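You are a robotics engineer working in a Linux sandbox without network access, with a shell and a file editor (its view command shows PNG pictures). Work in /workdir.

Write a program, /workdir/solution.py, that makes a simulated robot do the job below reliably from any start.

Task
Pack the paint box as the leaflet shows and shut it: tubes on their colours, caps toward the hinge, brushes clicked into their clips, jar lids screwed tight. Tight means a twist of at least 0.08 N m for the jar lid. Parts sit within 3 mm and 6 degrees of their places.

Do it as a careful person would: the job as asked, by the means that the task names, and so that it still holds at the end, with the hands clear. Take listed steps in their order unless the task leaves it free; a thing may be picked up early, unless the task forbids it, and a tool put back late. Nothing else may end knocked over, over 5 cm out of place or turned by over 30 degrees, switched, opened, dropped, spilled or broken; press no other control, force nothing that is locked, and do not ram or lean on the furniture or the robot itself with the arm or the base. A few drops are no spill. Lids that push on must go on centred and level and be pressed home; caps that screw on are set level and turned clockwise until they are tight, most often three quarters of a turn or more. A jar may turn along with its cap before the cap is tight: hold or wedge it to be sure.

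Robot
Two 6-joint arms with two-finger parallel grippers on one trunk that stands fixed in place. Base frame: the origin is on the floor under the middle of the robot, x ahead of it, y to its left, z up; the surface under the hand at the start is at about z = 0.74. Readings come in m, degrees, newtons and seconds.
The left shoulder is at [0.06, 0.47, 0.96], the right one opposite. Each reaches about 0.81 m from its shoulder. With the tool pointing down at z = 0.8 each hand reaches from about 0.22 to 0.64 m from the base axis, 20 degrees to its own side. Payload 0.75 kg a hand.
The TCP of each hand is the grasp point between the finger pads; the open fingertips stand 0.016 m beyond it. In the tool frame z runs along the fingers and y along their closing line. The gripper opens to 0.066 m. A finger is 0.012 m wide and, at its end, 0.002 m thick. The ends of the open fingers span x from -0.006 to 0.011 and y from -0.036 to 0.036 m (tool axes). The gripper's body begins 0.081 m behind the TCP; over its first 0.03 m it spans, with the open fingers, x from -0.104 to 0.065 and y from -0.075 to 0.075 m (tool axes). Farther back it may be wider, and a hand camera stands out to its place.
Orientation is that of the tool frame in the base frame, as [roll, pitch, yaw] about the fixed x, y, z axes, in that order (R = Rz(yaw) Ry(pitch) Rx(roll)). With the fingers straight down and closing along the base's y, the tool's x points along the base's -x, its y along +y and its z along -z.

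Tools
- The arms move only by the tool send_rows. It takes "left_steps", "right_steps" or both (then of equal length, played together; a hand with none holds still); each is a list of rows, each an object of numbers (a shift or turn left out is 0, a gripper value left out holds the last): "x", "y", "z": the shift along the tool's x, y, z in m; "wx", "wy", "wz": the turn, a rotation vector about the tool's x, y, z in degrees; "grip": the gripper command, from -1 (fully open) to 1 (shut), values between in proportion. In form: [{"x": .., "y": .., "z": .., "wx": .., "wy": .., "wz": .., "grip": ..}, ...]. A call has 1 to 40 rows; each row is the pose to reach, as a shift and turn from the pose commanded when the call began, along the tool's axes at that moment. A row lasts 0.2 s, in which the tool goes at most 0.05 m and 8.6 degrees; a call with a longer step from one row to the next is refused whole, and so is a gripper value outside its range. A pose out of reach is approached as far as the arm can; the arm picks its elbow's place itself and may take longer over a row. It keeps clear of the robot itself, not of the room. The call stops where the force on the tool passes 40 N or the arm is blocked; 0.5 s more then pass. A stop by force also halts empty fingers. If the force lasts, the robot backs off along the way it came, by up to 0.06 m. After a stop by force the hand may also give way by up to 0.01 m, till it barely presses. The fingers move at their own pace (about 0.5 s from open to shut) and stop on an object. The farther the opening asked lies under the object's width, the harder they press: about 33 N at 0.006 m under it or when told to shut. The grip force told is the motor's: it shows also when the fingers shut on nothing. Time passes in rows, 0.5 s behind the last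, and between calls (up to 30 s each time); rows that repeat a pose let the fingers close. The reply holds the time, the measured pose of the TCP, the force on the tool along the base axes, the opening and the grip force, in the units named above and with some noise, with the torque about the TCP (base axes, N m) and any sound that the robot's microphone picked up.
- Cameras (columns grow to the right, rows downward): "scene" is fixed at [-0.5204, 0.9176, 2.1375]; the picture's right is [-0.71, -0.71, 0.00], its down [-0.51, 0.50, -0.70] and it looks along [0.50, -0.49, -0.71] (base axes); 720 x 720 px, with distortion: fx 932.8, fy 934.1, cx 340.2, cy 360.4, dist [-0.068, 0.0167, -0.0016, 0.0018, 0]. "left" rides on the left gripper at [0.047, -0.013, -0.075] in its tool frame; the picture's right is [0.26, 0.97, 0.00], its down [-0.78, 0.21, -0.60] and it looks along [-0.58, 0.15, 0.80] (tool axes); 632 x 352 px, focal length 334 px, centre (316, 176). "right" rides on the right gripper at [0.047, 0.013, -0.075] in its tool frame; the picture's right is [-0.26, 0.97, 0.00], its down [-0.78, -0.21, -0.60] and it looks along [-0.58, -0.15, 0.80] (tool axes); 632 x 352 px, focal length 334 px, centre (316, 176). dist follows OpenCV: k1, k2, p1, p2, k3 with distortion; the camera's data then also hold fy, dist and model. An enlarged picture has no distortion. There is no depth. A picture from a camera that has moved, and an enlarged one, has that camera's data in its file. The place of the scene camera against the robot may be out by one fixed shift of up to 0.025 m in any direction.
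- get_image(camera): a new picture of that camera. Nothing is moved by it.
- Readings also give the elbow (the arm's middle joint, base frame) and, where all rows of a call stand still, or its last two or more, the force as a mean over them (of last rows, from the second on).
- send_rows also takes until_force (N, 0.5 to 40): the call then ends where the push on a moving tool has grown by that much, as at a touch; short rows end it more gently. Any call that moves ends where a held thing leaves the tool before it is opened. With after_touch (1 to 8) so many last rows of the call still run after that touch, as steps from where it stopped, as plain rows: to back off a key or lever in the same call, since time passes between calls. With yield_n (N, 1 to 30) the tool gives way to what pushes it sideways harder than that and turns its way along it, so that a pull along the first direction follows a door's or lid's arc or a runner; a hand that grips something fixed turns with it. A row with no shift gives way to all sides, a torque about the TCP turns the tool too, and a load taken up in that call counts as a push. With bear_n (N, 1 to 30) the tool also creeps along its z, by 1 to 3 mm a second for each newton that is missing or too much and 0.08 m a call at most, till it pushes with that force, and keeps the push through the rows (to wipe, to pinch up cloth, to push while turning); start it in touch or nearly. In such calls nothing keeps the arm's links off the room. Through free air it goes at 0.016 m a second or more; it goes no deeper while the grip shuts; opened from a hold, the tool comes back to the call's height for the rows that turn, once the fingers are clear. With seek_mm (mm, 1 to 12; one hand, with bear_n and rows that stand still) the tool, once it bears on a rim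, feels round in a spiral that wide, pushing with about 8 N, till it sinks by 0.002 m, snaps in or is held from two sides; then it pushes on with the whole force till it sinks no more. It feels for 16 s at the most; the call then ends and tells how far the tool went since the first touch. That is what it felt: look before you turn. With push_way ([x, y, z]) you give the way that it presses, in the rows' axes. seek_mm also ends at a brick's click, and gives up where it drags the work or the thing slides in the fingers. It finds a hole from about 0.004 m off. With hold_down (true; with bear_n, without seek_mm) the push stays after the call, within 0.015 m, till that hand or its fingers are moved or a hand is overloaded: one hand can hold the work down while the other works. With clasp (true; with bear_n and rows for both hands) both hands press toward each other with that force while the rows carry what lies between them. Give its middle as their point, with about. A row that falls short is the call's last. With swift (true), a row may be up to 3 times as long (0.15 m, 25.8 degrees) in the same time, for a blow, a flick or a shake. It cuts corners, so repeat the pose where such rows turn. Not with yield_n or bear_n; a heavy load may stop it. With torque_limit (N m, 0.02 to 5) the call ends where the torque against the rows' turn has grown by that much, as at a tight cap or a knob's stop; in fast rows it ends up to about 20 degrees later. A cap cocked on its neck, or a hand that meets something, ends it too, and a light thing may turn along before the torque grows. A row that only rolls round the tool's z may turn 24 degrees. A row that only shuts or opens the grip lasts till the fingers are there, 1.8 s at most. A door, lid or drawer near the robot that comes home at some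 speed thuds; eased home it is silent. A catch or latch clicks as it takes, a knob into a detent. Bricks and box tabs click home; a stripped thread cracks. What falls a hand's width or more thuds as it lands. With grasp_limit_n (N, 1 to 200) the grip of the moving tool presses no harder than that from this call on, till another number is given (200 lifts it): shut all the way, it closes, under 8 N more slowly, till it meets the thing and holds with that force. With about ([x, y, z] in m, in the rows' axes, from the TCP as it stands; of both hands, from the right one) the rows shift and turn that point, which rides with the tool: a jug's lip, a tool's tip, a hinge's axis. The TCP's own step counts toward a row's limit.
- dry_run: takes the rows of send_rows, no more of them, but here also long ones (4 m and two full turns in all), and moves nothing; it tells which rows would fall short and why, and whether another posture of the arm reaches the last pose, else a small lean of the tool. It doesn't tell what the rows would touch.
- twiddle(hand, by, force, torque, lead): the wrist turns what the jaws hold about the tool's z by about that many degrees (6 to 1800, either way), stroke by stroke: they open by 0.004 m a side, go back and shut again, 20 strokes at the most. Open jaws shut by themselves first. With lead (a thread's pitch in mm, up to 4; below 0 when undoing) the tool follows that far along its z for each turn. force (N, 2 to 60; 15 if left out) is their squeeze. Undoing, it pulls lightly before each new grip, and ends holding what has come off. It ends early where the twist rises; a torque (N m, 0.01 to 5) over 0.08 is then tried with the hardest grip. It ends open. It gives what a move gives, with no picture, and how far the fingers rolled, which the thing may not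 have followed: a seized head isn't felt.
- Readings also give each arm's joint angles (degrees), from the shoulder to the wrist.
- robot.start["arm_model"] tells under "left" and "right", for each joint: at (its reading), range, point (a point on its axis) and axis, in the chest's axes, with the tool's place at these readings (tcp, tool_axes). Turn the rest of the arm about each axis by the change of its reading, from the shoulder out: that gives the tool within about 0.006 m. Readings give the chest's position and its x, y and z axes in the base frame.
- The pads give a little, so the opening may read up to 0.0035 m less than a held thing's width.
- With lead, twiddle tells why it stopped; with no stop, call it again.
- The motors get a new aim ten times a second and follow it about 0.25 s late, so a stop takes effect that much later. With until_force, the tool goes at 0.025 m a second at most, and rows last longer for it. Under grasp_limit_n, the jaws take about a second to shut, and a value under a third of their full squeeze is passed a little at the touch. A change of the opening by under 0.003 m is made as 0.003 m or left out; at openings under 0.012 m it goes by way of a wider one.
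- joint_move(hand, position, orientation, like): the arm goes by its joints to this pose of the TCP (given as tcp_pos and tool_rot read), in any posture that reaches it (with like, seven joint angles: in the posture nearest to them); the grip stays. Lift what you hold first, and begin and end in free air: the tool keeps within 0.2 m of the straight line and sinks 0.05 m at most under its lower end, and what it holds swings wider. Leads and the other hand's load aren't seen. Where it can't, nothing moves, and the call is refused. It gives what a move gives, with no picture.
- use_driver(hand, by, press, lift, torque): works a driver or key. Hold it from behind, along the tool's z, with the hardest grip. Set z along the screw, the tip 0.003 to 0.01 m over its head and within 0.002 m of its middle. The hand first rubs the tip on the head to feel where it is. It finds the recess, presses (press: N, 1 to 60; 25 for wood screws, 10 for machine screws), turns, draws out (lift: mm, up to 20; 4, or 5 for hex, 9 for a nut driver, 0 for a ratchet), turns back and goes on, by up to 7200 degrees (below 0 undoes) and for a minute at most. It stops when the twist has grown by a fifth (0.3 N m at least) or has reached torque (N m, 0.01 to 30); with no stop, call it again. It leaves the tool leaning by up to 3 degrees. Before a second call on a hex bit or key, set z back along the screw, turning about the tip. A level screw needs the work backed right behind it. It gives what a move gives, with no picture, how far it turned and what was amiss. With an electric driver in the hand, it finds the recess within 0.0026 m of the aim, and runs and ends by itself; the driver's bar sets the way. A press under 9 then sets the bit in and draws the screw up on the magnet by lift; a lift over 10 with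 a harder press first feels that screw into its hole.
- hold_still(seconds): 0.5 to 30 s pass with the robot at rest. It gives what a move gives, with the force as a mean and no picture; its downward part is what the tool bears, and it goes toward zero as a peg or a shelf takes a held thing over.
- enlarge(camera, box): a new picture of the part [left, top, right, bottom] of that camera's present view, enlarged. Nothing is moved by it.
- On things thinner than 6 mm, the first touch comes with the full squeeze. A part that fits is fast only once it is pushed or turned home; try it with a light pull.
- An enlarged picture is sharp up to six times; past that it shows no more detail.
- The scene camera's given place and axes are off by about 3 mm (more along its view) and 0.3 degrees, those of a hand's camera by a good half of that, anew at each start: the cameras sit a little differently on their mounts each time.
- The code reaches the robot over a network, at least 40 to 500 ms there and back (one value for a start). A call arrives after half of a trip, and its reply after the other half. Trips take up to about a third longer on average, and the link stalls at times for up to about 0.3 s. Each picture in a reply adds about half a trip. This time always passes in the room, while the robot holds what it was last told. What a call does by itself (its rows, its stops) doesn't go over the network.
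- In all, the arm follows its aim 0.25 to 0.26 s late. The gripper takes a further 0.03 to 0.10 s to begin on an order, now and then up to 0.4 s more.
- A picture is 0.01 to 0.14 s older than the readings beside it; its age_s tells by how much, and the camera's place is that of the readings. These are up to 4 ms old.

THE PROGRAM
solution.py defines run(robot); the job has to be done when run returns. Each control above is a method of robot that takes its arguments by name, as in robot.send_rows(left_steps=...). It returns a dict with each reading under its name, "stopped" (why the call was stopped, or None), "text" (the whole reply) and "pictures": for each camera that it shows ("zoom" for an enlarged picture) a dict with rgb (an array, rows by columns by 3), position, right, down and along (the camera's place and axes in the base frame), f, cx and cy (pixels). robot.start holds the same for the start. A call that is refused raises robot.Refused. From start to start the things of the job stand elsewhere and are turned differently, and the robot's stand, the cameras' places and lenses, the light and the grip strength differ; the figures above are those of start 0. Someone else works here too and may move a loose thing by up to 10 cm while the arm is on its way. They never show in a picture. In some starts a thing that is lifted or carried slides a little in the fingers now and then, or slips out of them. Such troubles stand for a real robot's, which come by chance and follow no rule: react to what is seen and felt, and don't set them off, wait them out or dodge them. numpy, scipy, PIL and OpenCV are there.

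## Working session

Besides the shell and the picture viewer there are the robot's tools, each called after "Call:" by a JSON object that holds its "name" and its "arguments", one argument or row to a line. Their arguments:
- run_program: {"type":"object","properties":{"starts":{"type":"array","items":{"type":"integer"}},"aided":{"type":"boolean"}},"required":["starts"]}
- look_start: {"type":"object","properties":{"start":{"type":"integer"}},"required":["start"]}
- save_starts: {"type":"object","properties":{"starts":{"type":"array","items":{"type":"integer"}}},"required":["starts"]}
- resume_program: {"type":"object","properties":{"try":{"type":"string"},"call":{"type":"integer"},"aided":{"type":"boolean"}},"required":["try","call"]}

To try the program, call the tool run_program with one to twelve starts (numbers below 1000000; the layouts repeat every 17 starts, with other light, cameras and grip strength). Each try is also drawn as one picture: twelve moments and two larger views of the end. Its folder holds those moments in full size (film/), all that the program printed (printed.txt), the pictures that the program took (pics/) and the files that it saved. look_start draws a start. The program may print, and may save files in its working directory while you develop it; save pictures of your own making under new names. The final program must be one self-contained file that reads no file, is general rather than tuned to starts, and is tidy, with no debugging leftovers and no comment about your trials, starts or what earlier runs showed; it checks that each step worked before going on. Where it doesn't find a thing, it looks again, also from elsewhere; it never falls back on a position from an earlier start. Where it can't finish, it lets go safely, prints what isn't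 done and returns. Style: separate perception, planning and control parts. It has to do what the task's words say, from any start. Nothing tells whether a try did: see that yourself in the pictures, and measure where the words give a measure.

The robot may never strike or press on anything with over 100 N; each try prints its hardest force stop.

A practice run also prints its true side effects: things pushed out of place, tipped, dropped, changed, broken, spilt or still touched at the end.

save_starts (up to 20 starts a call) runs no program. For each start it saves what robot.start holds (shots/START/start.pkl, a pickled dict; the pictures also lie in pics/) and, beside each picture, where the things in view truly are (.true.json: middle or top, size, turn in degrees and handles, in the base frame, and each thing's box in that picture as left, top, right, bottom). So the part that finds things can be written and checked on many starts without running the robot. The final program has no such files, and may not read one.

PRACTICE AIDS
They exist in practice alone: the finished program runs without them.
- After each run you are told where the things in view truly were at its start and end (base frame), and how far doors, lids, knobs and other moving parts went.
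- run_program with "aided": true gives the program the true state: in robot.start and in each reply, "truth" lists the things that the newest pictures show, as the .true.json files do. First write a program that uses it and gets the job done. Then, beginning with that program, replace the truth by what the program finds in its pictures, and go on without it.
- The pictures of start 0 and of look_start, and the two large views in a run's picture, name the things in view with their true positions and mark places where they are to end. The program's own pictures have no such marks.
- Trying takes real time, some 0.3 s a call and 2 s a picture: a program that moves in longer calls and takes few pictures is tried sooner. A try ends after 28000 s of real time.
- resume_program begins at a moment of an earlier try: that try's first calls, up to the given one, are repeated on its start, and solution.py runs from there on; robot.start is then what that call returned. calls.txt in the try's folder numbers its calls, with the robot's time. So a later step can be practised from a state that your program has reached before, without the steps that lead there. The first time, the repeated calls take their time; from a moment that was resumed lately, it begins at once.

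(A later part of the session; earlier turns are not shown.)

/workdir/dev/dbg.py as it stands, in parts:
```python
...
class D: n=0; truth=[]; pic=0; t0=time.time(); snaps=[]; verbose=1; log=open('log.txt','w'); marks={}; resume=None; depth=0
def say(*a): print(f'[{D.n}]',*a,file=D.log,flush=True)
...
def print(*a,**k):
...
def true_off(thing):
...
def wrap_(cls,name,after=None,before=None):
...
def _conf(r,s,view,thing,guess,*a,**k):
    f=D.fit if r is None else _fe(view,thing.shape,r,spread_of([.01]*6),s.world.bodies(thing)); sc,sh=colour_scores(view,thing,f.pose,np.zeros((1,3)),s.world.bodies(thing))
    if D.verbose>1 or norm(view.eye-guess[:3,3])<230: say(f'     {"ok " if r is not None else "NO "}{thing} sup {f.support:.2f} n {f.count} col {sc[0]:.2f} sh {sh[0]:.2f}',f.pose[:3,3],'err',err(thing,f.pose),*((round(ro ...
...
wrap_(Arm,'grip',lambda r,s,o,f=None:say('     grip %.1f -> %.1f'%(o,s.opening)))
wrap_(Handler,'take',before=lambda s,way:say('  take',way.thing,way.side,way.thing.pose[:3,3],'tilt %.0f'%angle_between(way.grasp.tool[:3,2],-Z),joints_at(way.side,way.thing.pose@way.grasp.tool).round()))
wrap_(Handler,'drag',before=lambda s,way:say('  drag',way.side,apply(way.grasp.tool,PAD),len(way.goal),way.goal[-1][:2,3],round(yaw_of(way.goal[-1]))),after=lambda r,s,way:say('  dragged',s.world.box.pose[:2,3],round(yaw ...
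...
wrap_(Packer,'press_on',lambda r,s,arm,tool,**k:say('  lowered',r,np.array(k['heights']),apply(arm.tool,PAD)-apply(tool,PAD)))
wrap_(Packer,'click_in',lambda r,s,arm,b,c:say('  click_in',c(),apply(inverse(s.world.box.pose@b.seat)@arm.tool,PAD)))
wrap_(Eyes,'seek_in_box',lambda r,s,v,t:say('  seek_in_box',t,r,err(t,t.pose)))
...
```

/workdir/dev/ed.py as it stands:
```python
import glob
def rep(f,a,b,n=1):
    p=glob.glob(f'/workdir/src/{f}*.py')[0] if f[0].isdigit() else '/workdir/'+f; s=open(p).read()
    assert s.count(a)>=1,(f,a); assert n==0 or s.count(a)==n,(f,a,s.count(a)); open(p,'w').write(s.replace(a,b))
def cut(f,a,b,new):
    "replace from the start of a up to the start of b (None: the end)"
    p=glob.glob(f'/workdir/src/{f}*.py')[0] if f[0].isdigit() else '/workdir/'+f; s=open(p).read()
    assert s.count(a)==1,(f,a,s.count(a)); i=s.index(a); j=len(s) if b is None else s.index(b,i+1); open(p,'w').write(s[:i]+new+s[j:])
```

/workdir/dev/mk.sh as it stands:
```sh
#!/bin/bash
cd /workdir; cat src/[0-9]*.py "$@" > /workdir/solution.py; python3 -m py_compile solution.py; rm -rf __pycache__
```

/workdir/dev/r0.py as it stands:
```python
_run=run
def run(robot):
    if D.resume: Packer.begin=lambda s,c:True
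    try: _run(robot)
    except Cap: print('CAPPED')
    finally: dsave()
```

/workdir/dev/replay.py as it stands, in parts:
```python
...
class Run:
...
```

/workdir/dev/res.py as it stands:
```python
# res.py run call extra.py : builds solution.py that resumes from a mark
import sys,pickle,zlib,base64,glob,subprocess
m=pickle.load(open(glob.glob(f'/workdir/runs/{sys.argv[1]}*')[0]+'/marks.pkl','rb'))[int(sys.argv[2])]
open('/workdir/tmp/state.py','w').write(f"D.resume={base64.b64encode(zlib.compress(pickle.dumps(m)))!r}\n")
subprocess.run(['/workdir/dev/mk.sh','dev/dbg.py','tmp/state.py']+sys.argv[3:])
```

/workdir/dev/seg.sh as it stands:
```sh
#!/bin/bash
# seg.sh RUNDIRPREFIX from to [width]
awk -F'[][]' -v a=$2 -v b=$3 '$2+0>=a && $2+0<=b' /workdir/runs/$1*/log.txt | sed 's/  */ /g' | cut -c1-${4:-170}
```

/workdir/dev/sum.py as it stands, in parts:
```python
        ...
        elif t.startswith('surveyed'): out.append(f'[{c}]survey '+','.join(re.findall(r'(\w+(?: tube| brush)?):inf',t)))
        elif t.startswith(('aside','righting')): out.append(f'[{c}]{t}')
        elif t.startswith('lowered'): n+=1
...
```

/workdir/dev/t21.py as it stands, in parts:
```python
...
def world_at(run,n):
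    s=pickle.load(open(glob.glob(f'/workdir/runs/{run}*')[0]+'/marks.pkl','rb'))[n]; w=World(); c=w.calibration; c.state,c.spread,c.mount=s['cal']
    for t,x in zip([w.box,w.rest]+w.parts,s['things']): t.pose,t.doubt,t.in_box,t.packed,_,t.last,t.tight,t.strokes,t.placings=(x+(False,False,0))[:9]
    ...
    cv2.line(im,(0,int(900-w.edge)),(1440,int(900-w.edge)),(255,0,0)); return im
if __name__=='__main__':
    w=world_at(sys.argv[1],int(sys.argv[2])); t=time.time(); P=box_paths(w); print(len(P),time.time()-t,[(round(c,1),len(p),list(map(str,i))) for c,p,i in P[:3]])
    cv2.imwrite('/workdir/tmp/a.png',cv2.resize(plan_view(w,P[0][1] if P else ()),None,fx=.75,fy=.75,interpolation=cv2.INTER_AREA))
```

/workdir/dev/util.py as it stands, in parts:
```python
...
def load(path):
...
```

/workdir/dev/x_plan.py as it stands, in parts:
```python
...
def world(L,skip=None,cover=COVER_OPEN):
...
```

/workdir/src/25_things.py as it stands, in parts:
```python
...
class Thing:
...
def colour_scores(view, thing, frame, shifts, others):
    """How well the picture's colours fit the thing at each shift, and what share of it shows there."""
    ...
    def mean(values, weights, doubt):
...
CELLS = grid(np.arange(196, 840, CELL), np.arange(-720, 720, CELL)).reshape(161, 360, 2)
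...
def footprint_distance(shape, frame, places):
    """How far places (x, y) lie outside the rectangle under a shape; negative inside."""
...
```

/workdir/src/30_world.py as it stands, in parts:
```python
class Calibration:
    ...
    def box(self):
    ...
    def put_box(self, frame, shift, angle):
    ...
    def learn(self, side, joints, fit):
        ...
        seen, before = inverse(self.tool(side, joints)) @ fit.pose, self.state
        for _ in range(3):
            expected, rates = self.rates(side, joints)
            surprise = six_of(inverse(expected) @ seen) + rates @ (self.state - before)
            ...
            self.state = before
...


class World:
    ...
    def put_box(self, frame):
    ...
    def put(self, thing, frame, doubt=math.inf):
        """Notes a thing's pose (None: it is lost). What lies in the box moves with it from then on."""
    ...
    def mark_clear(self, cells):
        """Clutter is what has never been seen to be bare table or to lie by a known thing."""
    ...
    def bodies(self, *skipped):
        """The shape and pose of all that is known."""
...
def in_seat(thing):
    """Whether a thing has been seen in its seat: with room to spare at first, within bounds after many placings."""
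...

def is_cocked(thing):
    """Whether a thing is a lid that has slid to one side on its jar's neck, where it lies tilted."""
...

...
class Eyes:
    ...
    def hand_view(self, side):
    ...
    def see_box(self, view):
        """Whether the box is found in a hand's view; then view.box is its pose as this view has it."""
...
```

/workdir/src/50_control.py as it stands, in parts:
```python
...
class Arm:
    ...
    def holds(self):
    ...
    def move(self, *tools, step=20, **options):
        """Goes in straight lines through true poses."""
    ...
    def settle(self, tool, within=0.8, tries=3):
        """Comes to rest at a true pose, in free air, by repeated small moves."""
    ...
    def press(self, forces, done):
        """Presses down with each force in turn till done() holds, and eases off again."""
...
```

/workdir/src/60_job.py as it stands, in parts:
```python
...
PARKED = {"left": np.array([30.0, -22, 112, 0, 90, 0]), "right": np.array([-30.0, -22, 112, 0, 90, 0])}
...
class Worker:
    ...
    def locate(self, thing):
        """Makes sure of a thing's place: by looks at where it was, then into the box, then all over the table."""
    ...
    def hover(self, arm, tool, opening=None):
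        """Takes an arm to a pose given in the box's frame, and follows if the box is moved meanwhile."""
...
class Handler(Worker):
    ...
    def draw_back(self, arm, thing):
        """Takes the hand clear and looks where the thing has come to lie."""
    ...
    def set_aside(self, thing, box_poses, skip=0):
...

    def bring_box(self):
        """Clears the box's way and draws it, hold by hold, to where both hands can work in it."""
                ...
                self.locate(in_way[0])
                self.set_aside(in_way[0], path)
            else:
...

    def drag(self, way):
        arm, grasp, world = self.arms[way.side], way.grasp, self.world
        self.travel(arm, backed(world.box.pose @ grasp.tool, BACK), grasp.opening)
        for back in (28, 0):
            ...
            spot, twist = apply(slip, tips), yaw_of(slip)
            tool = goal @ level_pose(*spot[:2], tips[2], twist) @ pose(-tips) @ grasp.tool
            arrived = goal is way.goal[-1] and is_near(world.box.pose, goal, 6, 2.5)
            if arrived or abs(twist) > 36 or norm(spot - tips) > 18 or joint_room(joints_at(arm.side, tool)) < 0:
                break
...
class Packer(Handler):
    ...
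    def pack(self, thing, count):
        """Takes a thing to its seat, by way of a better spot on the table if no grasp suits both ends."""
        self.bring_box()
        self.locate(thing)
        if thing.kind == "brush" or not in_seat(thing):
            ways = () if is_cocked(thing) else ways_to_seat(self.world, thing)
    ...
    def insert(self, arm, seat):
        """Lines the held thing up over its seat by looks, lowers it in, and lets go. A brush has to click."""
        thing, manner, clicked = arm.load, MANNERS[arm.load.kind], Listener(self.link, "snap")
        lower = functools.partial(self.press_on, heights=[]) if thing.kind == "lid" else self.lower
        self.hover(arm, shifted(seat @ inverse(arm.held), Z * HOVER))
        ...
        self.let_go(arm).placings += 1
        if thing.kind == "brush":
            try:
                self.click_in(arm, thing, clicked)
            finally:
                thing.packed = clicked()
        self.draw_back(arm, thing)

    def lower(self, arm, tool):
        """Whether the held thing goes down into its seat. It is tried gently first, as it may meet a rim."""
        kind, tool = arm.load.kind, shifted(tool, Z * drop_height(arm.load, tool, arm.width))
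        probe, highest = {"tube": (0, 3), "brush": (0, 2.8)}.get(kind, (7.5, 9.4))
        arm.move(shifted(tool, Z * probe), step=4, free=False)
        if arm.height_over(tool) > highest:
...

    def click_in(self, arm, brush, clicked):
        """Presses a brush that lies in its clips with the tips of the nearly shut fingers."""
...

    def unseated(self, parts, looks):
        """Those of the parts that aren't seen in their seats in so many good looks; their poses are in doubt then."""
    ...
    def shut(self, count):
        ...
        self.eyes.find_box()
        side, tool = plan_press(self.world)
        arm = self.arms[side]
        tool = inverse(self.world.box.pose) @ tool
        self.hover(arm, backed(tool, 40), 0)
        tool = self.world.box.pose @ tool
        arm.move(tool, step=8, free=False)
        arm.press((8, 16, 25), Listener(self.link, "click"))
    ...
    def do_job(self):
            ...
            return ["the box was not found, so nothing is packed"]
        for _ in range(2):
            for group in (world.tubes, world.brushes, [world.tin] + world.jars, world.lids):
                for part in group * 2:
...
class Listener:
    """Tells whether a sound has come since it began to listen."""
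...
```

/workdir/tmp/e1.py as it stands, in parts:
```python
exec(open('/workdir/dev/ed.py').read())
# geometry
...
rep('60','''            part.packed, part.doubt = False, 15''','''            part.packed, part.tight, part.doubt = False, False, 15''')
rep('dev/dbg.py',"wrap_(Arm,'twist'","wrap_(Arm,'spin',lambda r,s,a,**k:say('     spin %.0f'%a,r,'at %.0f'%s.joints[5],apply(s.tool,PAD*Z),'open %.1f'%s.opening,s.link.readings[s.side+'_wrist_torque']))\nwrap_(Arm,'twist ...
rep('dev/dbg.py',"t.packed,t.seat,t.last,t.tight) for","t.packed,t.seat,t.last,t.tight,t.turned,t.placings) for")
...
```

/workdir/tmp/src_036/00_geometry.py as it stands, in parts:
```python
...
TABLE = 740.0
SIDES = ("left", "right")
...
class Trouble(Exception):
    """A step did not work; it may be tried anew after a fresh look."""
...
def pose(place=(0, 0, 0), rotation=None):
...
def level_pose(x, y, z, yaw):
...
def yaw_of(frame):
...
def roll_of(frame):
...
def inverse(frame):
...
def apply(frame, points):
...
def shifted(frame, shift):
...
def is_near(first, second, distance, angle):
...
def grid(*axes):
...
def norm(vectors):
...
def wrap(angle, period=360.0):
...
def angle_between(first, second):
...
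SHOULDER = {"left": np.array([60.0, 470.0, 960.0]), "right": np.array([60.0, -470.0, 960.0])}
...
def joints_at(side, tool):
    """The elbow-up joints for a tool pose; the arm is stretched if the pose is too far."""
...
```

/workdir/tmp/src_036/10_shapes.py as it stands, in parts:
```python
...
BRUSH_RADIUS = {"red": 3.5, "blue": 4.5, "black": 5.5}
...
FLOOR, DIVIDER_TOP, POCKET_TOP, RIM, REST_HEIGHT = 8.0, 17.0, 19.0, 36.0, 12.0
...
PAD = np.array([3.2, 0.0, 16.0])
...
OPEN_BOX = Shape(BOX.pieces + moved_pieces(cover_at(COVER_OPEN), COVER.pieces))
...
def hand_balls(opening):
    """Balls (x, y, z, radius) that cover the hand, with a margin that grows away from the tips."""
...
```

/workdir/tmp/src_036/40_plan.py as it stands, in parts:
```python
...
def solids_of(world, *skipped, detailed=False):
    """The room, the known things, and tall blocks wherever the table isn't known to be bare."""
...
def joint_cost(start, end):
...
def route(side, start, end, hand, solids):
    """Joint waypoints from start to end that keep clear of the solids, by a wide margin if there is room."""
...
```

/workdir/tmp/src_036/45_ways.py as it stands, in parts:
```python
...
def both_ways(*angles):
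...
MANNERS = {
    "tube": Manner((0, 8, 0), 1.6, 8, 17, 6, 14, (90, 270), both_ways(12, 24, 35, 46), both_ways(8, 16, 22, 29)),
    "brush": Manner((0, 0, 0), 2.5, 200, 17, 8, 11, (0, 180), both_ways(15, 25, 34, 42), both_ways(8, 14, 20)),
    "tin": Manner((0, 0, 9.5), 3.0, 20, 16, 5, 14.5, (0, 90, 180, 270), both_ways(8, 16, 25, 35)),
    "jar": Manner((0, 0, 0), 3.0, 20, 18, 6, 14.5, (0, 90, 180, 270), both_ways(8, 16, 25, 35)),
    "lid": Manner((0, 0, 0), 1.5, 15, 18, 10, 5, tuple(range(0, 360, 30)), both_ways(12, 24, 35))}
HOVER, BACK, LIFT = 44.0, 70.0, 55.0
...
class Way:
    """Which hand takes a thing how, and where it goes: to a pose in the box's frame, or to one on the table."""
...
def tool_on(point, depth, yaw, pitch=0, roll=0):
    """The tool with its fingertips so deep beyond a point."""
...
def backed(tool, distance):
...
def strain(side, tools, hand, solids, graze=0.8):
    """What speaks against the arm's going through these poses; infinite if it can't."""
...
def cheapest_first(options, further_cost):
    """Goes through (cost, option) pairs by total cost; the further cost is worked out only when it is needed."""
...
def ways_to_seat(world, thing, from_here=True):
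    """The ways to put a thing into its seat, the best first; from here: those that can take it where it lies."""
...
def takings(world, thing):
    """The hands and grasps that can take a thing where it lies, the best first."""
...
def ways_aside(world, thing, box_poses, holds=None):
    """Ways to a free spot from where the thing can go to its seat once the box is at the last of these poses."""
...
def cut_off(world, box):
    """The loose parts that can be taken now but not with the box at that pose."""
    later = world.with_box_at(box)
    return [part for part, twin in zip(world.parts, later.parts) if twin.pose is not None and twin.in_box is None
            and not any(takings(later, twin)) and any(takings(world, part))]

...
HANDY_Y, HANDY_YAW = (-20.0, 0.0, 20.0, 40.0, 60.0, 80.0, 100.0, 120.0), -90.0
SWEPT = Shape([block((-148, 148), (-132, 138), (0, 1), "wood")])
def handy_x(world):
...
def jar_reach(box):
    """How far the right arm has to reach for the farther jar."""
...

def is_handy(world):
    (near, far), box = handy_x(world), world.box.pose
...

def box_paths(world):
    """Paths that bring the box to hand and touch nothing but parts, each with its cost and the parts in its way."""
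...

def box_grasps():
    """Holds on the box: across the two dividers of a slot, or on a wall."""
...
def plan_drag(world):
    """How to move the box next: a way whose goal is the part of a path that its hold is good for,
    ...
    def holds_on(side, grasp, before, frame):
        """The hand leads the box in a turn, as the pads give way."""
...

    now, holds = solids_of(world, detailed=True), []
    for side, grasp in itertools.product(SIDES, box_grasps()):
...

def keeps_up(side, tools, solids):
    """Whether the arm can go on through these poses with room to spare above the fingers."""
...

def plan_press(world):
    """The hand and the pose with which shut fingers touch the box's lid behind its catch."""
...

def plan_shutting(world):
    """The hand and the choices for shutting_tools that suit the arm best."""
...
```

```bash
cd /workdir && cat > dev/t24.py <<'EOF'
# when do tubes in the box change (truth)
exec(open('/workdir/dev/replay.py').read())
R=Run(sys.argv[1]+'*'); last={}
for sn in R.snaps:
    B=[t for t in sn['truth'] if t['name']=='paint box']
    if not B: continue
    B=level_pose(*np.array(B[0]['centre'])*1e3,B[0]['yaw'])@pose((0,10.7,-18))
    for t in sn['truth']:
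        if 'tube' in t['name']:
            p=apply(inverse(B),np.array(t['centre'])*1e3); k=t['tilt']
            if abs(p[0])<148 and abs(p[1])<110 and p[2]<19.5:
                if t['name'] in last and abs(last[t['name']][0]-k)>8: print(last[t['name']][1],'->',sn['n'],t['name'],p.round(1),last[t['name']][0],'->',k)
                last[t['name']]=k,sn['n']
EOF
python3 dev/t24.py 037_start1; for r in 037_start3 033_start5 033_start11 032_start0 032_start12; do python3 dev/t24.py $r; done; dev/seg.sh 037_start1 284 345 150 | grep -v boxfit; grep -h "click_in\|packed.*brush" runs/03[2-7]*/log.txt | cut -c1-130
```

```text
344 -> 361 white paint tube [-121.3  -50.8   18. ] 0 -> 22
344 -> 361 yellow paint tube [-96.3 -49.4  17. ] 0 -> 30
344 -> 361 orange paint tube [-61.3 -48.8  18. ] 0 -> 18
415 -> 430 orange paint tube [-63.3 -48.8  17. ] 20 -> 30
199 -> 217 orange paint tube [-59.4 -50.7  17. ] 21 -> 30
367 -> 402 red paint tube [-25.4 -50.8  17. ] 30 -> 0
[284] settled [-0.2 0.1 -0.4] 0.1
[285] grip 0.0 -> 5.9
[289] held 0.99 95 [-2. -0.1 -0.1 -0. 0. 0.1] est [ 1.9 0.9 44.2 0.6] true [ 0.7 0.3 45.5 0. ] tilt 1
[292] settled [-0.5 -0.7 -2. ] 0.2
[293] held 1.00 89 [-0.2 -0. 0. 0. 0. -0. ] est [ 0.6 -0.6 15.8 0.1] true [-1.3 -0.8 16.5 0. ] tilt 1
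[296] settled [-1.3 -3.7 -4. ] 0.7
[297] lowered False [1.5 0.9 3.3]
[299] held 1.00 102 [-0.1 -0. 0. -0. 0. 0. ] est [ 2.6 -2. 12.8 0.1] true [ 0.8 -1.7 13.5 0. ] tilt 2
[302] settled [-0.7 -1.1 -1.5] 0.3
[303] lowered True [-0.4 0.9 2.3]
[304] grip 13.9 -> 13.9
[306] grip 3.2 -> 3.6
[309] settled [-0.5 -0.2 -1.2] 0.2
[315] ! send_rows ['stopped in row 4 (right hand): the force on the tool passed its limit at 40 N (the readings are from after the stop); the commande
[316] click_in False [-4.7 -1.3 32.8]
[319] ok red brush sup 0.81 n 91 col 0.75 sh 0.73 [405.1 64.5 764.5] err [ 4.1 -2.5 -0.5 -0.9]
[319] packed red brush False (array([-2.9, -0.1, -0. , 0.1]), 0) true [-2.3 0.2 0.5 0. ] tilt 0
[319] ===== pack red brush 1 t=580 real=603
[321] ok red brush sup 0.85 n 87 col 0.79 sh 0.83 [404.8 64.6 764.5] err [ 3.8 -2.4 -0.5 -1. ]
[321] take red brush left [404.8 64.6 764.5] tilt 0 [-50. 49. 67. 0. 64. 43.]
[324] ok red brush sup 0.71 n 86 col 0.78 sh 0.63 [404.1 65. 764.5] err [ 3.1 -2. -0.5 -1.4]
[327] settled [-0.4 0.5 -0.9] 0.1
[328] ok red brush sup 0.86 n 138 col 0.79 sh 0.66 [403.7 65.2 764.5] err [ 2.7 -1.8 -0.5 -1.2]
[329] settled [ 0.2 0.4 -0.7] 0.4
[330] grip 0.0 -> 6.0
[334] held 0.98 86 [-0.5 0.1 -0.1 -0. -0. 0. ] est [ 2.2 -0.7 44.3 0.2] true [ 2.7 0.4 44.5 0. ] tilt 1
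[337] settled [ 1.1 -1.7 1.1] 0.4
[338] held 0.98 85 [-0.2 -0. -0. 0. -0. -0. ] est [ 1.6 1.4 19. 0.1] true [ 1.6 2.3 19.5 0. ] tilt 1
[341] settled [-0.5 -0.6 2.5] 0.2
[342] lowered False [ 2.4 -1.9 4.8]
[344] held 0.99 85 [-0.6 -0. -0. 0. -0. -0. ] est [ 0.3 0.7 16.7 0.2] true [-0.3 1.3 17.5 0. ] tilt 1
[430]   click_in True [-3.9  2.7 19.6]
[433]   packed red brush True (array([-0.5, -0. , -0. ,  0.1]), 0) true [0.3 0.2 0.5 0. ] tilt 0
[463]   click_in True [-1.6  1.6 19.3]
[466]   packed blue brush True (array([-0.1, -0.1, -0. ,  0.3]), 0) true [0.2 0.2 0.5 0. ] tilt 0
[496]   click_in True [-3.8  1.  21.8]
[499]   packed black brush True (array([-0.3, -0.5, -0. ,  0.3]), 0) true [ 0.2  0.2 -0.5  0. ] tilt 1
[242]   click_in True [-2.4 -0.8 19. ]
[245]   packed red brush True (array([-0.2, -0.1, -0. , -0.1]), 0) true [-0.7  0.2  0.5  0. ] tilt 0
[272]   click_in True [-2.8 -0.8 20.5]
[275]   packed blue brush True (array([-0.4, -0.9,  0. ,  0.1]), 0) true [-0.8  0.2  0.5  0. ] tilt 5
[303]   click_in True [-1.6  0.1 17.9]
[306]   packed black brush True (array([ 0. , -0.5, -0. ,  0.1]), 0) true [-0.8  0.2 -0.5  0. ] tilt 0
[279]   click_in True [ 2.5 -0.2 15.8]
[282]   packed red brush True (array([ 0.2,  0.4, -0. , -0.1]), 0) true [-0.3  0.7  0.5  0. ] tilt 3
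[305]   click_in True [ 1.5  1.6 19.7]
[308]   packed blue brush True (array([-1. , -0.4, -0. ,  0.3]), 0) true [-0.9  0.7  0.5  0. ] tilt 0
[332]   click_in True [ 0.9  0.3 21.1]
[335]   packed black brush True (array([-1. , -0.6, -0. ,  0.2]), 0) true [0.6 0.7 0.5 0. ] tilt 7
[338]   click_in True [-3.  -2.1 17.7]
[341]   packed red brush True (array([-0.3,  0. , -0. ,  0.1]), 0) true [0.7 0.1 0.5 0. ] tilt 0
[368]   click_in True [-2.5  1.  21.9]
[371]   packed blue brush True (array([ 0.1, -0.4, -0. ,  0.6]), 0) true [0.6 0.3 0.5 0. ] tilt 5
[395]   click_in True [-5.2  1.2 22.4]
[398]   packed black brush True (array([ 2.5,  0.3, -2. , -0.2]), 0) true [ 0.4  0.5 -0.5  0. ] tilt 0
[409]   click_in True [ 7.5 -1.7 -3.8]
[412]   packed red brush True (array([ 9.3, -8.9,  0. ,  0.4]), 0) true [0.3 0.2 0.5 0. ] tilt 13
[459]   click_in True [-2.4 -0.6 12.5]
[462]   packed blue brush True (array([ 0.1,  0.3, -0. , -0.1]), 0) true [-0.8  0.2  0.5  0. ] tilt 2
[513]   click_in True [-1.4  0.3 20.2]
[516]   packed black brush True (array([-0. , -0.6, -0. ,  0.2]), 0) true [-0.8  0.2 -0.5  0. ] tilt 0
[316]   click_in False [-4.7 -1.3 32.8]
[319]   packed red brush False (array([-2.9, -0.1, -0. ,  0.1]), 0) true [-2.3  0.2  0.5  0. ] tilt 0
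[358]   click_in True [-4.  -3.2 -4.1]
[361]   packed red brush True (array([-0.7, -0.2, -0. ,  0. ]), 0) true [0.3 0.7 0.5 0. ] tilt 0
[394]   click_in True [-2.9 -0.6 17.3]
[397]   packed blue brush True (array([-0.7, -0.1, -0. ,  0.7]), 0) true [0.9 0.8 0.5 0. ] tilt 8
[427]   click_in True [ 0.4  0.6 20.6]
[430]   packed black brush True (array([-0.4, -0.4, -0. ,  0.1]), 0) true [ 1.4  0.8 -0.5 -1. ] tilt 0
[339]   click_in True [-3.4 -1.  16.8]
[342]   packed red brush True (array([-0.3, -0.1, -0. , -0.1]), 0) true [ 0.  -0.2  0.5  0. ] tilt 8
[370]   click_in True [-3.3 -0.4 17.4]
[373]   packed blue brush True (array([-0.8, -0.5, -0. ,  0. ]), 0) true [ 0.6 -0.1  0.5  0. ] tilt 0
[402]   click_in False [-3.6 -2.2 18.4]
[405]   packed black brush False (array([-3. , -0.4, -0. ,  0.2]), 0) true [-2.8  0.8 -0.5  0. ] tilt 0
[433]   click_in True [ 0.9 -0.1 17.7]
[436]   packed black brush True (array([-1. , -0.9, -0. ,  0.1]), 0) true [ 0.2 -0.1 -0.5  0. ] tilt 3
```

```bash
cd /workdir && dev/seg.sh 037_start6 42 67 170 | grep -v "boxfit\|settled"; python3 dev/t21.py 037_start6 66; for f in runs/03[2-7]*/log.txt; do awk '/settled/{gsub(/[\[\]]/,"",$1); s=$1} /click_in/{gsub(/[\[\]]/,"",$1); printf "%d%s ", $1-s-3, substr($3,1,1)} END{print FILENAME}' $f; done | grep "^[0-9-]"
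```

```text
[42] surveyed edge 228.0 box [514.8 -42.1] white tube:12 yellow tube:12 orange tube:12 red tube:12 purple tube:12 blue tube:12 green tube:12 red brush:12 blue brush:12 bl
[42] ===== pack white tube 0 t=162 real=176
[42] aside white tube
[42] take white tube left [484.8 184.8 749.3] tilt 0 [-35. 46. 76. -0. 58. 90.]
[44] ok white tube sup 0.95 n 118 col 0.79 sh 0.57 [483.4 180.1 749.3] err [-1.6 1.1 0.3 -0.1] 0 None
[48] ok white tube sup 0.95 n 153 col 0.77 sh 0.56 [483.4 180.3 749.4] err [-1.6 1.3 0.4 -0.2] 0 3.6886784613290504
[52] grip 0.0 -> 20.6
[55] held 0.70 152 [-0.4 0.2 0.1 0. 0.1 -0.2] est [628.8 61.7 36.4 -91.1] true [627.5 63.3 37.5 -91. ] tilt 0
[58] grip 26.6 -> 26.6
[59] released [625.5 63.4 -8.5 -91. ] tilt 0
[62] ok white tube sup 0.95 n 116 col 0.79 sh 0.49 [490.6 460.1 749.3] err [-3.4 3.1 0.3 -0.1] 0 3.396039412487123
[62] aside yellow tube
[63] ! dry_run ['left hand would fall short: row 6 (row 6: joint 6 at its end (1 is at the shoulder); short by 0.05 m and 153.0 degrees; no clear posture reaches the last
[63] take yellow tube left [264.4 78.4 749.3] tilt 8 [-67. 35. 99. 11. 43. 20.]
[63] PRINT Trying anew: the arm has no free way.
[63] recover p.opening) ~~~~~~~~~~~^^^^^^^^^^^^^^^^^^^^^^^^^^^^^^^^^^^^^^^^^^^^^^^^^^^^^^^^^^^^^^^^^^^^^^^^^^^^ File "solution.py", line 2098, in travel way = route(arm.s
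[66] ===== pack white tube 1 t=207 real=220
[66] aside yellow tube
[67] ! dry_run ['left hand would fall short: row 6 (row 6: joint 6 at its end (1 is at the shoulder); short by 0.049 m and 152.0 degrees; no clear posture reaches the las
[67] take yellow tube left [264.4 78.4 749.3] tilt 8 [-67. 35. 99. 11. 43. 20.]
[67] PRINT Trying anew: the arm has no free way.
[67] recover p.opening) ~~~~~~~~~~~^^^^^^^^^^^^^^^^^^^^^^^^^^^^^^^^^^^^^^^^^^^^^^^^^^^^^^^^^^^^^^^^^^^^^^^^^^^^ File "solution.py", line 2098, in travel way = route(arm.s
480 1.7989706993103027 [(23.3, 17, ['yellow tube', 'red tube']), (23.3, 17, ['yellow tube', 'red tube']), (24.3, 18, ['yellow tube', 'red tube'])]
1T 3T 2T runs/032_start0/log.txt
-1T 1T 1T runs/032_start12/log.txt
2T -1T -1T runs/033_start11/log.txt
1T 1T 1T runs/033_start3/log.txt
2T 1T 2T runs/033_start5/log.txt
4F 2T 2T 1T runs/037_start1/log.txt
3T 1T 3F 2T runs/037_start3/log.txt
```

View /workdir/tmp/a.png

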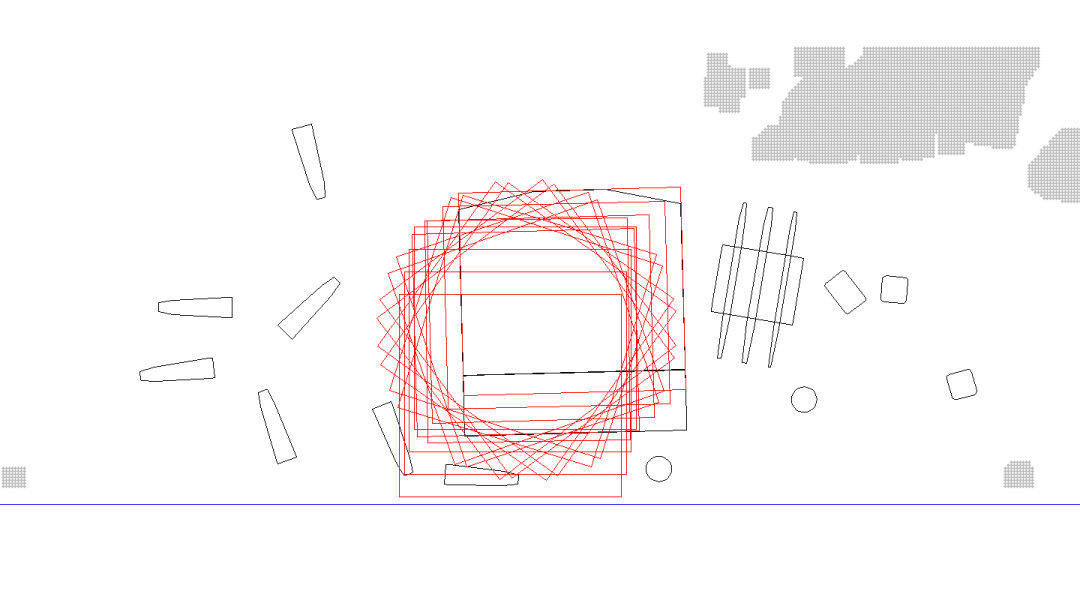

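```bash
cd /workdir && cat > tmp/e.py <<'EOF'
exec(open('/workdir/dev/ed.py').read())
# A: footing
rep('45','''def is_handy(world):''','''def footing(world, box):
    """How far the box's nearest foot stands from the table's edge, on which it would catch."""
    return apply(box, grid((-113, 113), (-76, 76), (0,)))[:, 0].min() - world.edge


def is_handy(world):''')
cut('45','def box_paths(world):','def box_grasps():','''def box_corners(world):
    """The corners of paths that bring the box to hand: straight, or with a turn on the spot on the way."""
    start = (*world.box.pose[:2, 3], yaw_of(world.box.pose))
    short = wrap(HANDY_YAW - start[2])
    pivots = [start[:2]] + list(itertools.product(handy_x(world)[0] + np.arange(35, 180, 35), range(-60, 190, 40)))
    for x, y, angle in itertools.product(handy_x(world), HANDY_Y, {short, short - math.copysign(360, short)}):
        end = (x, y, start[2] + angle)
        if jar_reach(level_pose(*end[:2], TABLE, HANDY_YAW)) <= 565 and abs(angle) < 230:
            yield from [[start, end]] * (abs(angle) < 100)
            yield from ([start, (*pivot, start[2]), (*pivot, end[2]), end] for pivot in pivots)


def is_behind_cover(world, part):
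    x, y, _ = apply(inverse(world.box.pose), part.pose[:3, 3])
    return abs(x) < 200 and 0 < y < 320


@dataclass
class BoxPath:
    """Poses of the box, how many of them it can go through now, and the parts to be moved out of their way first."""
    cost: float
    poses: list
    usable: int
    in_way: list


def box_paths(world):
    """Paths that bring the box to hand and touch nothing but loose parts, the best first.
    A part behind the open lid is hard to take, so it is better left till the box has been turned."""
    def spots(thing, *counts):
        return apply(thing.pose, thing.shape.half * grid(*(np.linspace(-1, 1, n) for n in counts), (0,)))[:, :2]

    lying = [thing for thing in world.known() if thing.in_box is None]
    loose = [thing for thing in lying if thing.kind not in ("rest", "brush")]
    fixed = np.concatenate([spots(thing, 7, 7) for thing in lying if thing not in loose] + [np.full((1, 2), 1e4)])
    tall = np.r_[CELLS[world.clutter & ~ndimage.binary_erosion(world.clutter)][::3],
                 grid((165,), np.arange(-400, 400, 20))]
    probes = np.array([spots(part, 2, 3) for part in loose]).reshape(-1, 6, 2)
    hidden = np.array([is_behind_cover(world, part) for part in loose], bool)
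    known, paths = {}, []

    def room(frame):
        key = frame.round(3).tobytes()
        if key not in known:
            least = min(footprint_distance(SWEPT, frame, fixed).min(), footprint_distance(OPEN_BOX, frame, tall).min())
            known[key] = np.r_[min(least, footing(world, frame)), footprint_distance(SWEPT, frame, probes).min(1)]
        return known[key]

    for poses in map(box_path, box_corners(world)):
        rooms = np.array([room(frame) for frame in poses])
        if (rooms[:, 0] < np.minimum(20, rooms[0, 0] - 3 + 4 * np.arange(len(poses)))).any():
            continue
        touched = rooms[:, 1:] < np.minimum(rooms[0, 1:] - 2, 18)
        turned = np.array([abs(wrap(yaw_of(frame) - HANDY_YAW)) < 40 for frame in poses])
        later = hidden & ~touched[~turned].any(0) & ~turned[0]
        usable = np.r_[touched[:, later].any(1), True].argmax()
        in_way = touched[:usable].any(0)
        cost = len(poses) + 3 * touched.any(0).sum() + 25 * (in_way & hidden).sum()
        cost += abs(poses[-1][1, 3] - 35) / 15 + np.maximum(45 - rooms[1:, 0], 0).mean() / 2
        paths.append(BoxPath(cost, poses, usable, list(itertools.compress(loose, in_way))))
    return sorted(paths, key=lambda path: path.cost)


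''')
cut('45','''    now, holds = solids_of(world, detailed=True), []''','def keeps_up(','''    now, holds, caught = solids_of(world, detailed=True), [], footing(world, world.box.pose) < 0
    for side, grasp in itertools.product(SIDES, box_grasps()):
        tool = world.box.pose @ grasp.tool
        cost = grasp.cost + strain(side, (backed(tool, BACK), tool), hand_balls(grasp.opening), now) / 3
        if cost < math.inf and keeps_up(side, (tool, tool), now) and apply(tool, PAD)[0] > 275:
            holds.append((cost + caught * tool[0, 3] / 10, side, grasp))
    least, best, paths = math.inf, None, box_paths(world)
    for path, (more, side, grasp) in itertools.product(paths[:8] + paths[8:200:8], sorted(holds, key=first_of)):
        count, cost = 1, path.cost + more
        while cost < least and count < path.usable and holds_on(side, grasp, *path.poses[count - 1:count + 1]):
            count += 1
        cost += 5 * (count < len(path.poses)) + 0.6 * (len(path.poses) - count)
        if count >= min(3, len(path.poses)) and cost < least:
            least, best = cost, (Way(world.box, side, grasp, path.poses[1:count]), path)
    if best is None:
        raise Trouble("there is no way to bring the box to hand")
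    way, path = best
    return way, path.poses, path.in_way or cut_off(world, path.poses[-1])


''')
rep('45','''    return [part for part, twin in zip(world.parts, later.parts) if twin.pose is not None and twin.in_box is None
            and not any(takings(later, twin)) and any(takings(world, part))]''','''    return [part for part, twin in zip(world.parts, later.parts) if twin.pose is not None and twin.in_box is None
            and not any(takings(later, twin)) and not is_behind_cover(world, part) and any(takings(world, part))]''')
rep('60','''            tool = goal @ level_pose(*spot[:2], tips[2], twist) @ pose(-tips) @ grasp.tool
            arrived = goal is way.goal[-1] and is_near(world.box.pose, goal, 6, 2.5)
''','''            lift = 9 * (footing(world, world.box.pose) < 0)
            tool = goal @ level_pose(*spot[:2], tips[2] + lift, twist) @ pose(-tips) @ grasp.tool
            arrived = goal is way.goal[-1] and is_near(world.box.pose, goal, 6, 2.5)
''')
rep('60','''    def drag(self, way):
''','''    def drag(self, way):
        """Draws the box along by one hold, lifting it a little where a foot is over the table's edge."""
''')
rep('60','''    def bring_box(self):''','''    def bring_box(self, skip=0):''')
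rep('60','self.set_aside(in_way[0], path)','self.set_aside(in_way[0], path, skip)')
rep('60','''        self.bring_box()
        self.locate(thing)
''','''        self.bring_box(count // 2)
        self.locate(thing)
        if has_rolled(thing) and count % 2 == 0:
            self.flatten(thing)
''')
rep('30','''def is_cocked(thing):''','''def has_rolled(thing):
    """Whether a thing is a tube that lies in its slot, but rolled to one side."""
    if thing.kind != "tube" or thing.in_box is None:
        return False
    off = inverse(thing.seat) @ thing.in_box
    return norm(off[:3, 3]) < 7 and abs(yaw_of(off)) < 10 and abs(roll_of(off)) > 15


def is_cocked(thing):''')
# touches
cut('45','def plan_press(world):','def plan_shutting(','''def plan_touch(world, point, yaws, joints, *skipped):
    """The hand, now at these joints, and its pose in the box's frame, with shut fingers on a point from above."""
    def further_cost(option):
        side, tool = option[0], world.box.pose @ option[1]
        cost = strain(side, (backed(tool, BACK), backed(tool, 6)), hand_balls(0), solids)
        cost += max(0.0, 290 - tool[0, 3]) * (tool[0, 2] + 0.6) / 4 + norm(tool[:3, 3] - SHOULDER[side]) / 40
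        return cost + joint_cost(joints[side], joints_at(side, tool)) / 30

    solids, tilts = solids_of(world, *skipped, detailed=True), both_ways(8, 16, 24)
    options = [((pitch / 12) ** 2 + (roll / 12) ** 2, (side, tool_on(point, 0, yaw, pitch, roll)))
               for side, yaw, pitch, roll in itertools.product(SIDES, yaws, tilts, tilts)]
    for option in cheapest_first(options, further_cost):
        return option
    raise Trouble("no hand can press there")


''')
rep('60','''        thing, manner, clicked = arm.load, MANNERS[arm.load.kind], Listener(self.link, "snap")
''','''        thing, manner, clicked = arm.load, MANNERS[arm.load.kind], Listener(self.link, "snap")
''')
rep('60','''        if thing.kind == "brush":
            try:
                self.click_in(arm, thing, clicked)
            finally:
                thing.packed = clicked()
        self.draw_back(arm, thing)
''','''        try:
            self.draw_back(arm, thing)
            if thing.kind == "brush" and not clicked() and in_seat(thing):
                self.click_in(thing, clicked)
        finally:
            thing.packed = thing.kind == "brush" and clicked()
''')
cut('60','    def click_in(self, arm, brush, clicked):','    def unseated(','''    def poise(self, point, yaws, *skipped):
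        """Brings shut fingertips close over a point of the box; gives the arm and the pose in which they touch it."""
        joints = {side: arm.joints for side, arm in self.arms.items()}
        side, tool = plan_touch(self.world, point, yaws, joints, *skipped)
        arm = self.arms[side]
        self.hover(arm, backed(tool, 40), 0)
        if self.world.cover:
            self.eyes.see_box(self.eyes.hand_view(side))
        tool = self.world.box.pose @ tool
        arm.settle(shifted(tool, Z * 12), within=1.2)
        return arm, tool

    def click_in(self, brush, clicked):
        """Presses a brush that lies in its clips, with the fingertips across it so that they can't slide off."""
        arm, tool = self.poise(brush.seat[:3, 3] + Z * BRUSH_RADIUS[brush.colour], (90, 270), brush)
        arm.move(shifted(tool, -Z * 1.5), step=4, free=False)
        arm.press((6, 12, 18, 24, 30), lambda: clicked() or not is_near(arm.tool, tool, 7, 8))
        arm.move(shifted(arm.tool, Z * 12), step=6, free=False, expect_stop=True)
        self.draw_back(arm, brush)

    def flatten(self, tube):
        """Rights a tube that has rolled in its slot, by tipping its flat end down to the floor."""
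        arm, tool = self.poise((*apply(tube.in_box, -28 * Y)[:2], FLOOR + 7.5), (0, 180), tube)
        arm.move(tool, shifted(tool, Z * 10), step=2, free=False)
        self.world.put(tube, self.world.box.pose @ tube.seat, 7)
        self.draw_back(arm, tube)

''')
rep('60','''        side, tool = plan_press(self.world)
        arm = self.arms[side]
        tool = inverse(self.world.box.pose) @ tool
        self.hover(arm, backed(tool, 40), 0)
        tool = self.world.box.pose @ tool
''','''        arm, tool = self.poise((0, -88, 61), range(0, 360, 45), *self.world.parts)
''')
rep('60','''        for _ in range(2):
            for group in''','''        for _ in range(3):
            for group in''')
rep('60','''        arm.move(tool, shifted(tool, Z * 10), step=2, free=False)
''','''        arm.move(tool, step=2, free=False)
        arm.move(shifted(tool, Z * 10), step=2, free=False)
''')
rep('dev/dbg.py','''lambda r,s,arm,b,c:say('  click_in',c(),apply(inverse(s.world.box.pose@b.seat)@arm.tool,PAD)))''','''lambda r,s,b,c:say('  click_in',c()))
wrap_(Arm,'press',lambda r,s,*a:say('  pressed',apply(inverse(D.w.world.box.pose)@s.tool,PAD)))
wrap_(Packer,'poise',lambda r,s,*a:say('  poised',r[0].side,a[0],'tilt %.0f'%angle_between(r[1][:3,2],-Z),r[0].joints.round()))
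wrap_(Packer,'flatten',before=lambda s,t:say('  righting',t),after=lambda r,s,t:say('  righted',true_off(t)))''')
rep('dev/dbg.py','''sc,sh=colour_scores(view,thing,f.pose,np.zeros((1,3)),s.world.bodies(thing))''','''sc,sh=colour_scores(view,thing,f.pose,np.zeros((1,3)),s.world.bodies(thing))''')
rep('dev/t21.py','''[(round(c,1),len(p),list(map(str,i))) for c,p,i in P[:3]]''','''[(round(p.cost,1),len(p.poses),p.usable,list(map(str,p.in_way))) for p in P[:3]]''')
rep('dev/t21.py','P[0][1] if P','P[0].poses[:P[0].usable] if P')
rep('dev/sum.py',"('aside','righting')","('aside','righting','righted')")
EOF
python3 tmp/e.py && cat > dev/t25.py <<'EOF'
# ideal play-through of the planning from a mark: box moves, set-asides, ways to seats, routes
src=open('/workdir/dev/t21.py').read().split("if __name__")[0]; exec(src)
def routed(w,side,tool,opening):
    try: route(side,PARKED[side],joints_at(side,tool),hand_balls(opening),solids_of(w)); return ''
    except Trouble: return ' NO-ROUTE'
def aside(w,part,path):
    way=next(ways_aside(w,part,path),None)
    if way is None: print('   NO WAY ASIDE',part); return False
    print('   aside',part,way.side,part.pose[:2,3].round(),'->',way.goal[:2,3],routed(w,way.side,backed(part.pose@way.grasp.tool,BACK),way.grasp.opening)); w.put(part,way.goal,3); return True
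def play(w,seats=True):
    for _ in range(16):
        if is_handy(w): break
        t=time.time(); way,path,in_way=plan_drag(w)
        if in_way:
            if not aside(w,in_way[0],path): return
        else:
            print('   drag',way.side,apply(way.grasp.tool,PAD).round(),'tilt %.0f'%angle_between(way.grasp.tool[:3,2],-Z),len(way.goal),'of',len(path)-1,way.goal[-1][:2,3].round(),round(yaw_of(way.goal[-1])),'footing %.0f'%min(footing(w,p) for p in way.goal),'%.0fs'%(time.time()-t),routed(w,way.side,backed(w.box.pose@way.grasp.tool,BACK),way.grasp.opening))
            w.put_box(way.goal[-1]); w.mark_clear(footprint_distance(OPEN_BOX,w.box.pose,CELLS)<20)
    for part in w.parts*seats:
        if part.pose is None: print('   missing',part); continue
        for k in range(3):
            way=next(ways_to_seat(w,part),None)
            if way is not None:
                r=routed(w,way.side,backed(part.pose@way.grasp.tool,BACK),way.grasp.opening)
                if r: print('   ',part,r)
                w.put(part,w.box.pose@way.goal,3)
                if part.kind=='brush':
                    side,tool=plan_touch(w,part.seat[:3,3]+Z*BRUSH_RADIUS[part.colour],(90,270),{**PARKED,way.side:joints_at(way.side,backed(part.pose@way.grasp.tool,BACK))},part); print('   ',part,way.side,'press',side,'%.0f'%angle_between(tool[:3,2],-Z),routed(w,side,backed(w.box.pose@tool,40),0))
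                break
            if not aside(w,part,[w.box.pose]): break
if __name__=='__main__':
    for a in sys.argv[1:]:
        run,n=(a.split(':')+[None])[:2]; ms=sorted(pickle.load(open(glob.glob(f'/workdir/runs/{run}*')[0]+'/marks.pkl','rb')))
        w=world_at(run,int(n) if n else ms[1]); print(a,w.box.pose[:2,3].round(),round(yaw_of(w.box.pose)),'edge',w.edge)
        try: play(w)
        except Trouble as e: print('   TROUBLE',e)
EOF
(timeout 500 python3 dev/t25.py 037_start6 037_start8:130 > tmp/o1.txt 2>&1 &) ; timeout 500 python3 dev/t25.py 037_start8 037_start3; sleep 20; cat tmp/o1.txt
```

```text
037_start8 [574. -36.] 89 edge 340.0
   aside yellow tube left [616. 180.] -> [470. 380.] 
   aside red tube left [465. 189.] -> [490. 520.] 
   drag right [-144.    0.   24.] tilt 0 6 of 15 [545.  20.] 18 footing 69 2s 
   drag right [-92. -64.  11.] tilt 15 3 of 9 [545.  20.] -36 footing 69 2s 
   drag left [-92. -16.  10.] tilt 0 3 of 3 [455.  40.] -90 footing 38 1s 
   aside white tube left [728. 232.] -> [550. 460.] 
    red brush right press left 8 
    blue brush right press left 11 
    black brush right press left 11 
037_start3 [564. -17.] -173 edge 228.0
   aside red tube right [315. -95.] -> [ 350. -380.] 
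   aside blue tube left [308.  94.] -> [430. 300.] 
   drag right [144. -20.  24.] tilt 0 12 of 12 [370.  40.] -90 footing 66 2s 
    red brush right press left 0 
    blue brush right press left 0 
    black brush right press left 0 
037_start6 [515. -42.] 91 edge 228.0
   aside white tube left [485. 185.] -> [490. 460.] 
   aside red tube left [314. 194.] -> [370. 260.] 
   drag left [144. -21.  24.] tilt 15 6 of 16 [495.  20.] 163 footing 131 3s 
   aside yellow tube left [264.  78.] -> [450. 580.] 
   drag left [  7. -64.  11.] tilt 15 10 of 10 [370.  40.] -90 footing 66 2s 
    red brush right press left 0 
    blue brush right press left 0 
    black brush right press left 0 
037_start8:130 [445.  51.] -5 edge 340.0
   drag left [-144.  -71.   24.] tilt 15 11 of 11 [455.  40.] -90 footing 19 2s 
   aside white tube left [728. 232.] -> [550. 460.] 
    red brush right press left 8 
    blue brush right press left 11 
    black brush right press left 11 
```

```bash
cd /workdir; python3 dev/res.py 037_start1 704 dev/r0.py
```

```text
(no output)
```

Call:
{"name": "resume_program", "arguments": {
  "try": "037_start1",
  "call": 704,
  "aided": true
}}

```text
start 1: the program ran to its end; ended at 1877 s after 207 calls; force stops 1, the hardest at 40 N; side effects: none; picture: runs/038_start1/film.png
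truly, at the start (base frame, m): paint box middle [0.458, -0.034, 0.758], turned -91.0 degrees; white paint tube middle [0.454, 0.2, 0.749], turned 114.0 degrees; yellow paint tube middle [0.374, 0.326, 0.749], turned -65.0 degrees; orange paint tube middle [0.65, 0.211, 0.749], turned -82.0 degrees; red paint tube middle [0.31, 0.172, 0.749], turned 110.0 degrees; purple paint tube middle [0.266, 0.345, 0.749], turned -173.0 degrees; blue paint tube middle [0.565, 0.317, 0.749], turned 6.0 degrees; green paint tube middle [0.413, 0.438, 0.749], turned 150.0 degrees; wax jar middle [0.521, -0.437, 0.758], turned -165.0 degrees; wax jar middle [0.636, -0.438, 0.758], turned -164.0 degrees; tack tin middle [0.628, -0.279, 0.759], turned 94.0 degrees; red paint brush middle [0.359, -0.293, 0.756], turned 2.0 degrees; blue paint brush middle [0.357, -0.226, 0.756], turned 2.0 degrees; black paint brush middle [0.358, -0.26, 0.757], turned 2.0 degrees; jar lid middle [0.57, -0.34, 0.745], turned -37.0 degrees; jar lid middle [0.385, -0.472, 0.745], turned -45.0 degrees
truly, at the end (base frame, m): paint box middle [0.357, 0.044, 0.758], turned -92.0 degrees; white paint tube middle [0.322, 0.168, 0.757], turned -94.0 degrees; yellow paint tube middle [0.322, 0.137, 0.758], turned -93.0 degrees; orange paint tube middle [0.321, 0.104, 0.758], turned -93.0 degrees; red paint tube middle [0.318, 0.072, 0.757], turned -89.0 degrees; purple paint tube middle [0.315, 0.038, 0.757], turned -91.0 degrees; red paint brush middle [0.395, 0.07, 0.765], turned -91.0 degrees; blue paint brush middle [0.422, 0.069, 0.766], turned -92.0 degrees; black paint brush middle [0.449, 0.069, 0.766], turned -92.0 degrees
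truly, parts that move: paint box lid turns from 0 (shut) to 105 (open) degrees: 105 at the start, 105 to 105 on the way, 105 at the end
The paint box is packed and shut.
calls 911 pics 76 real 1711 cpu 92 sim 1876.7
```

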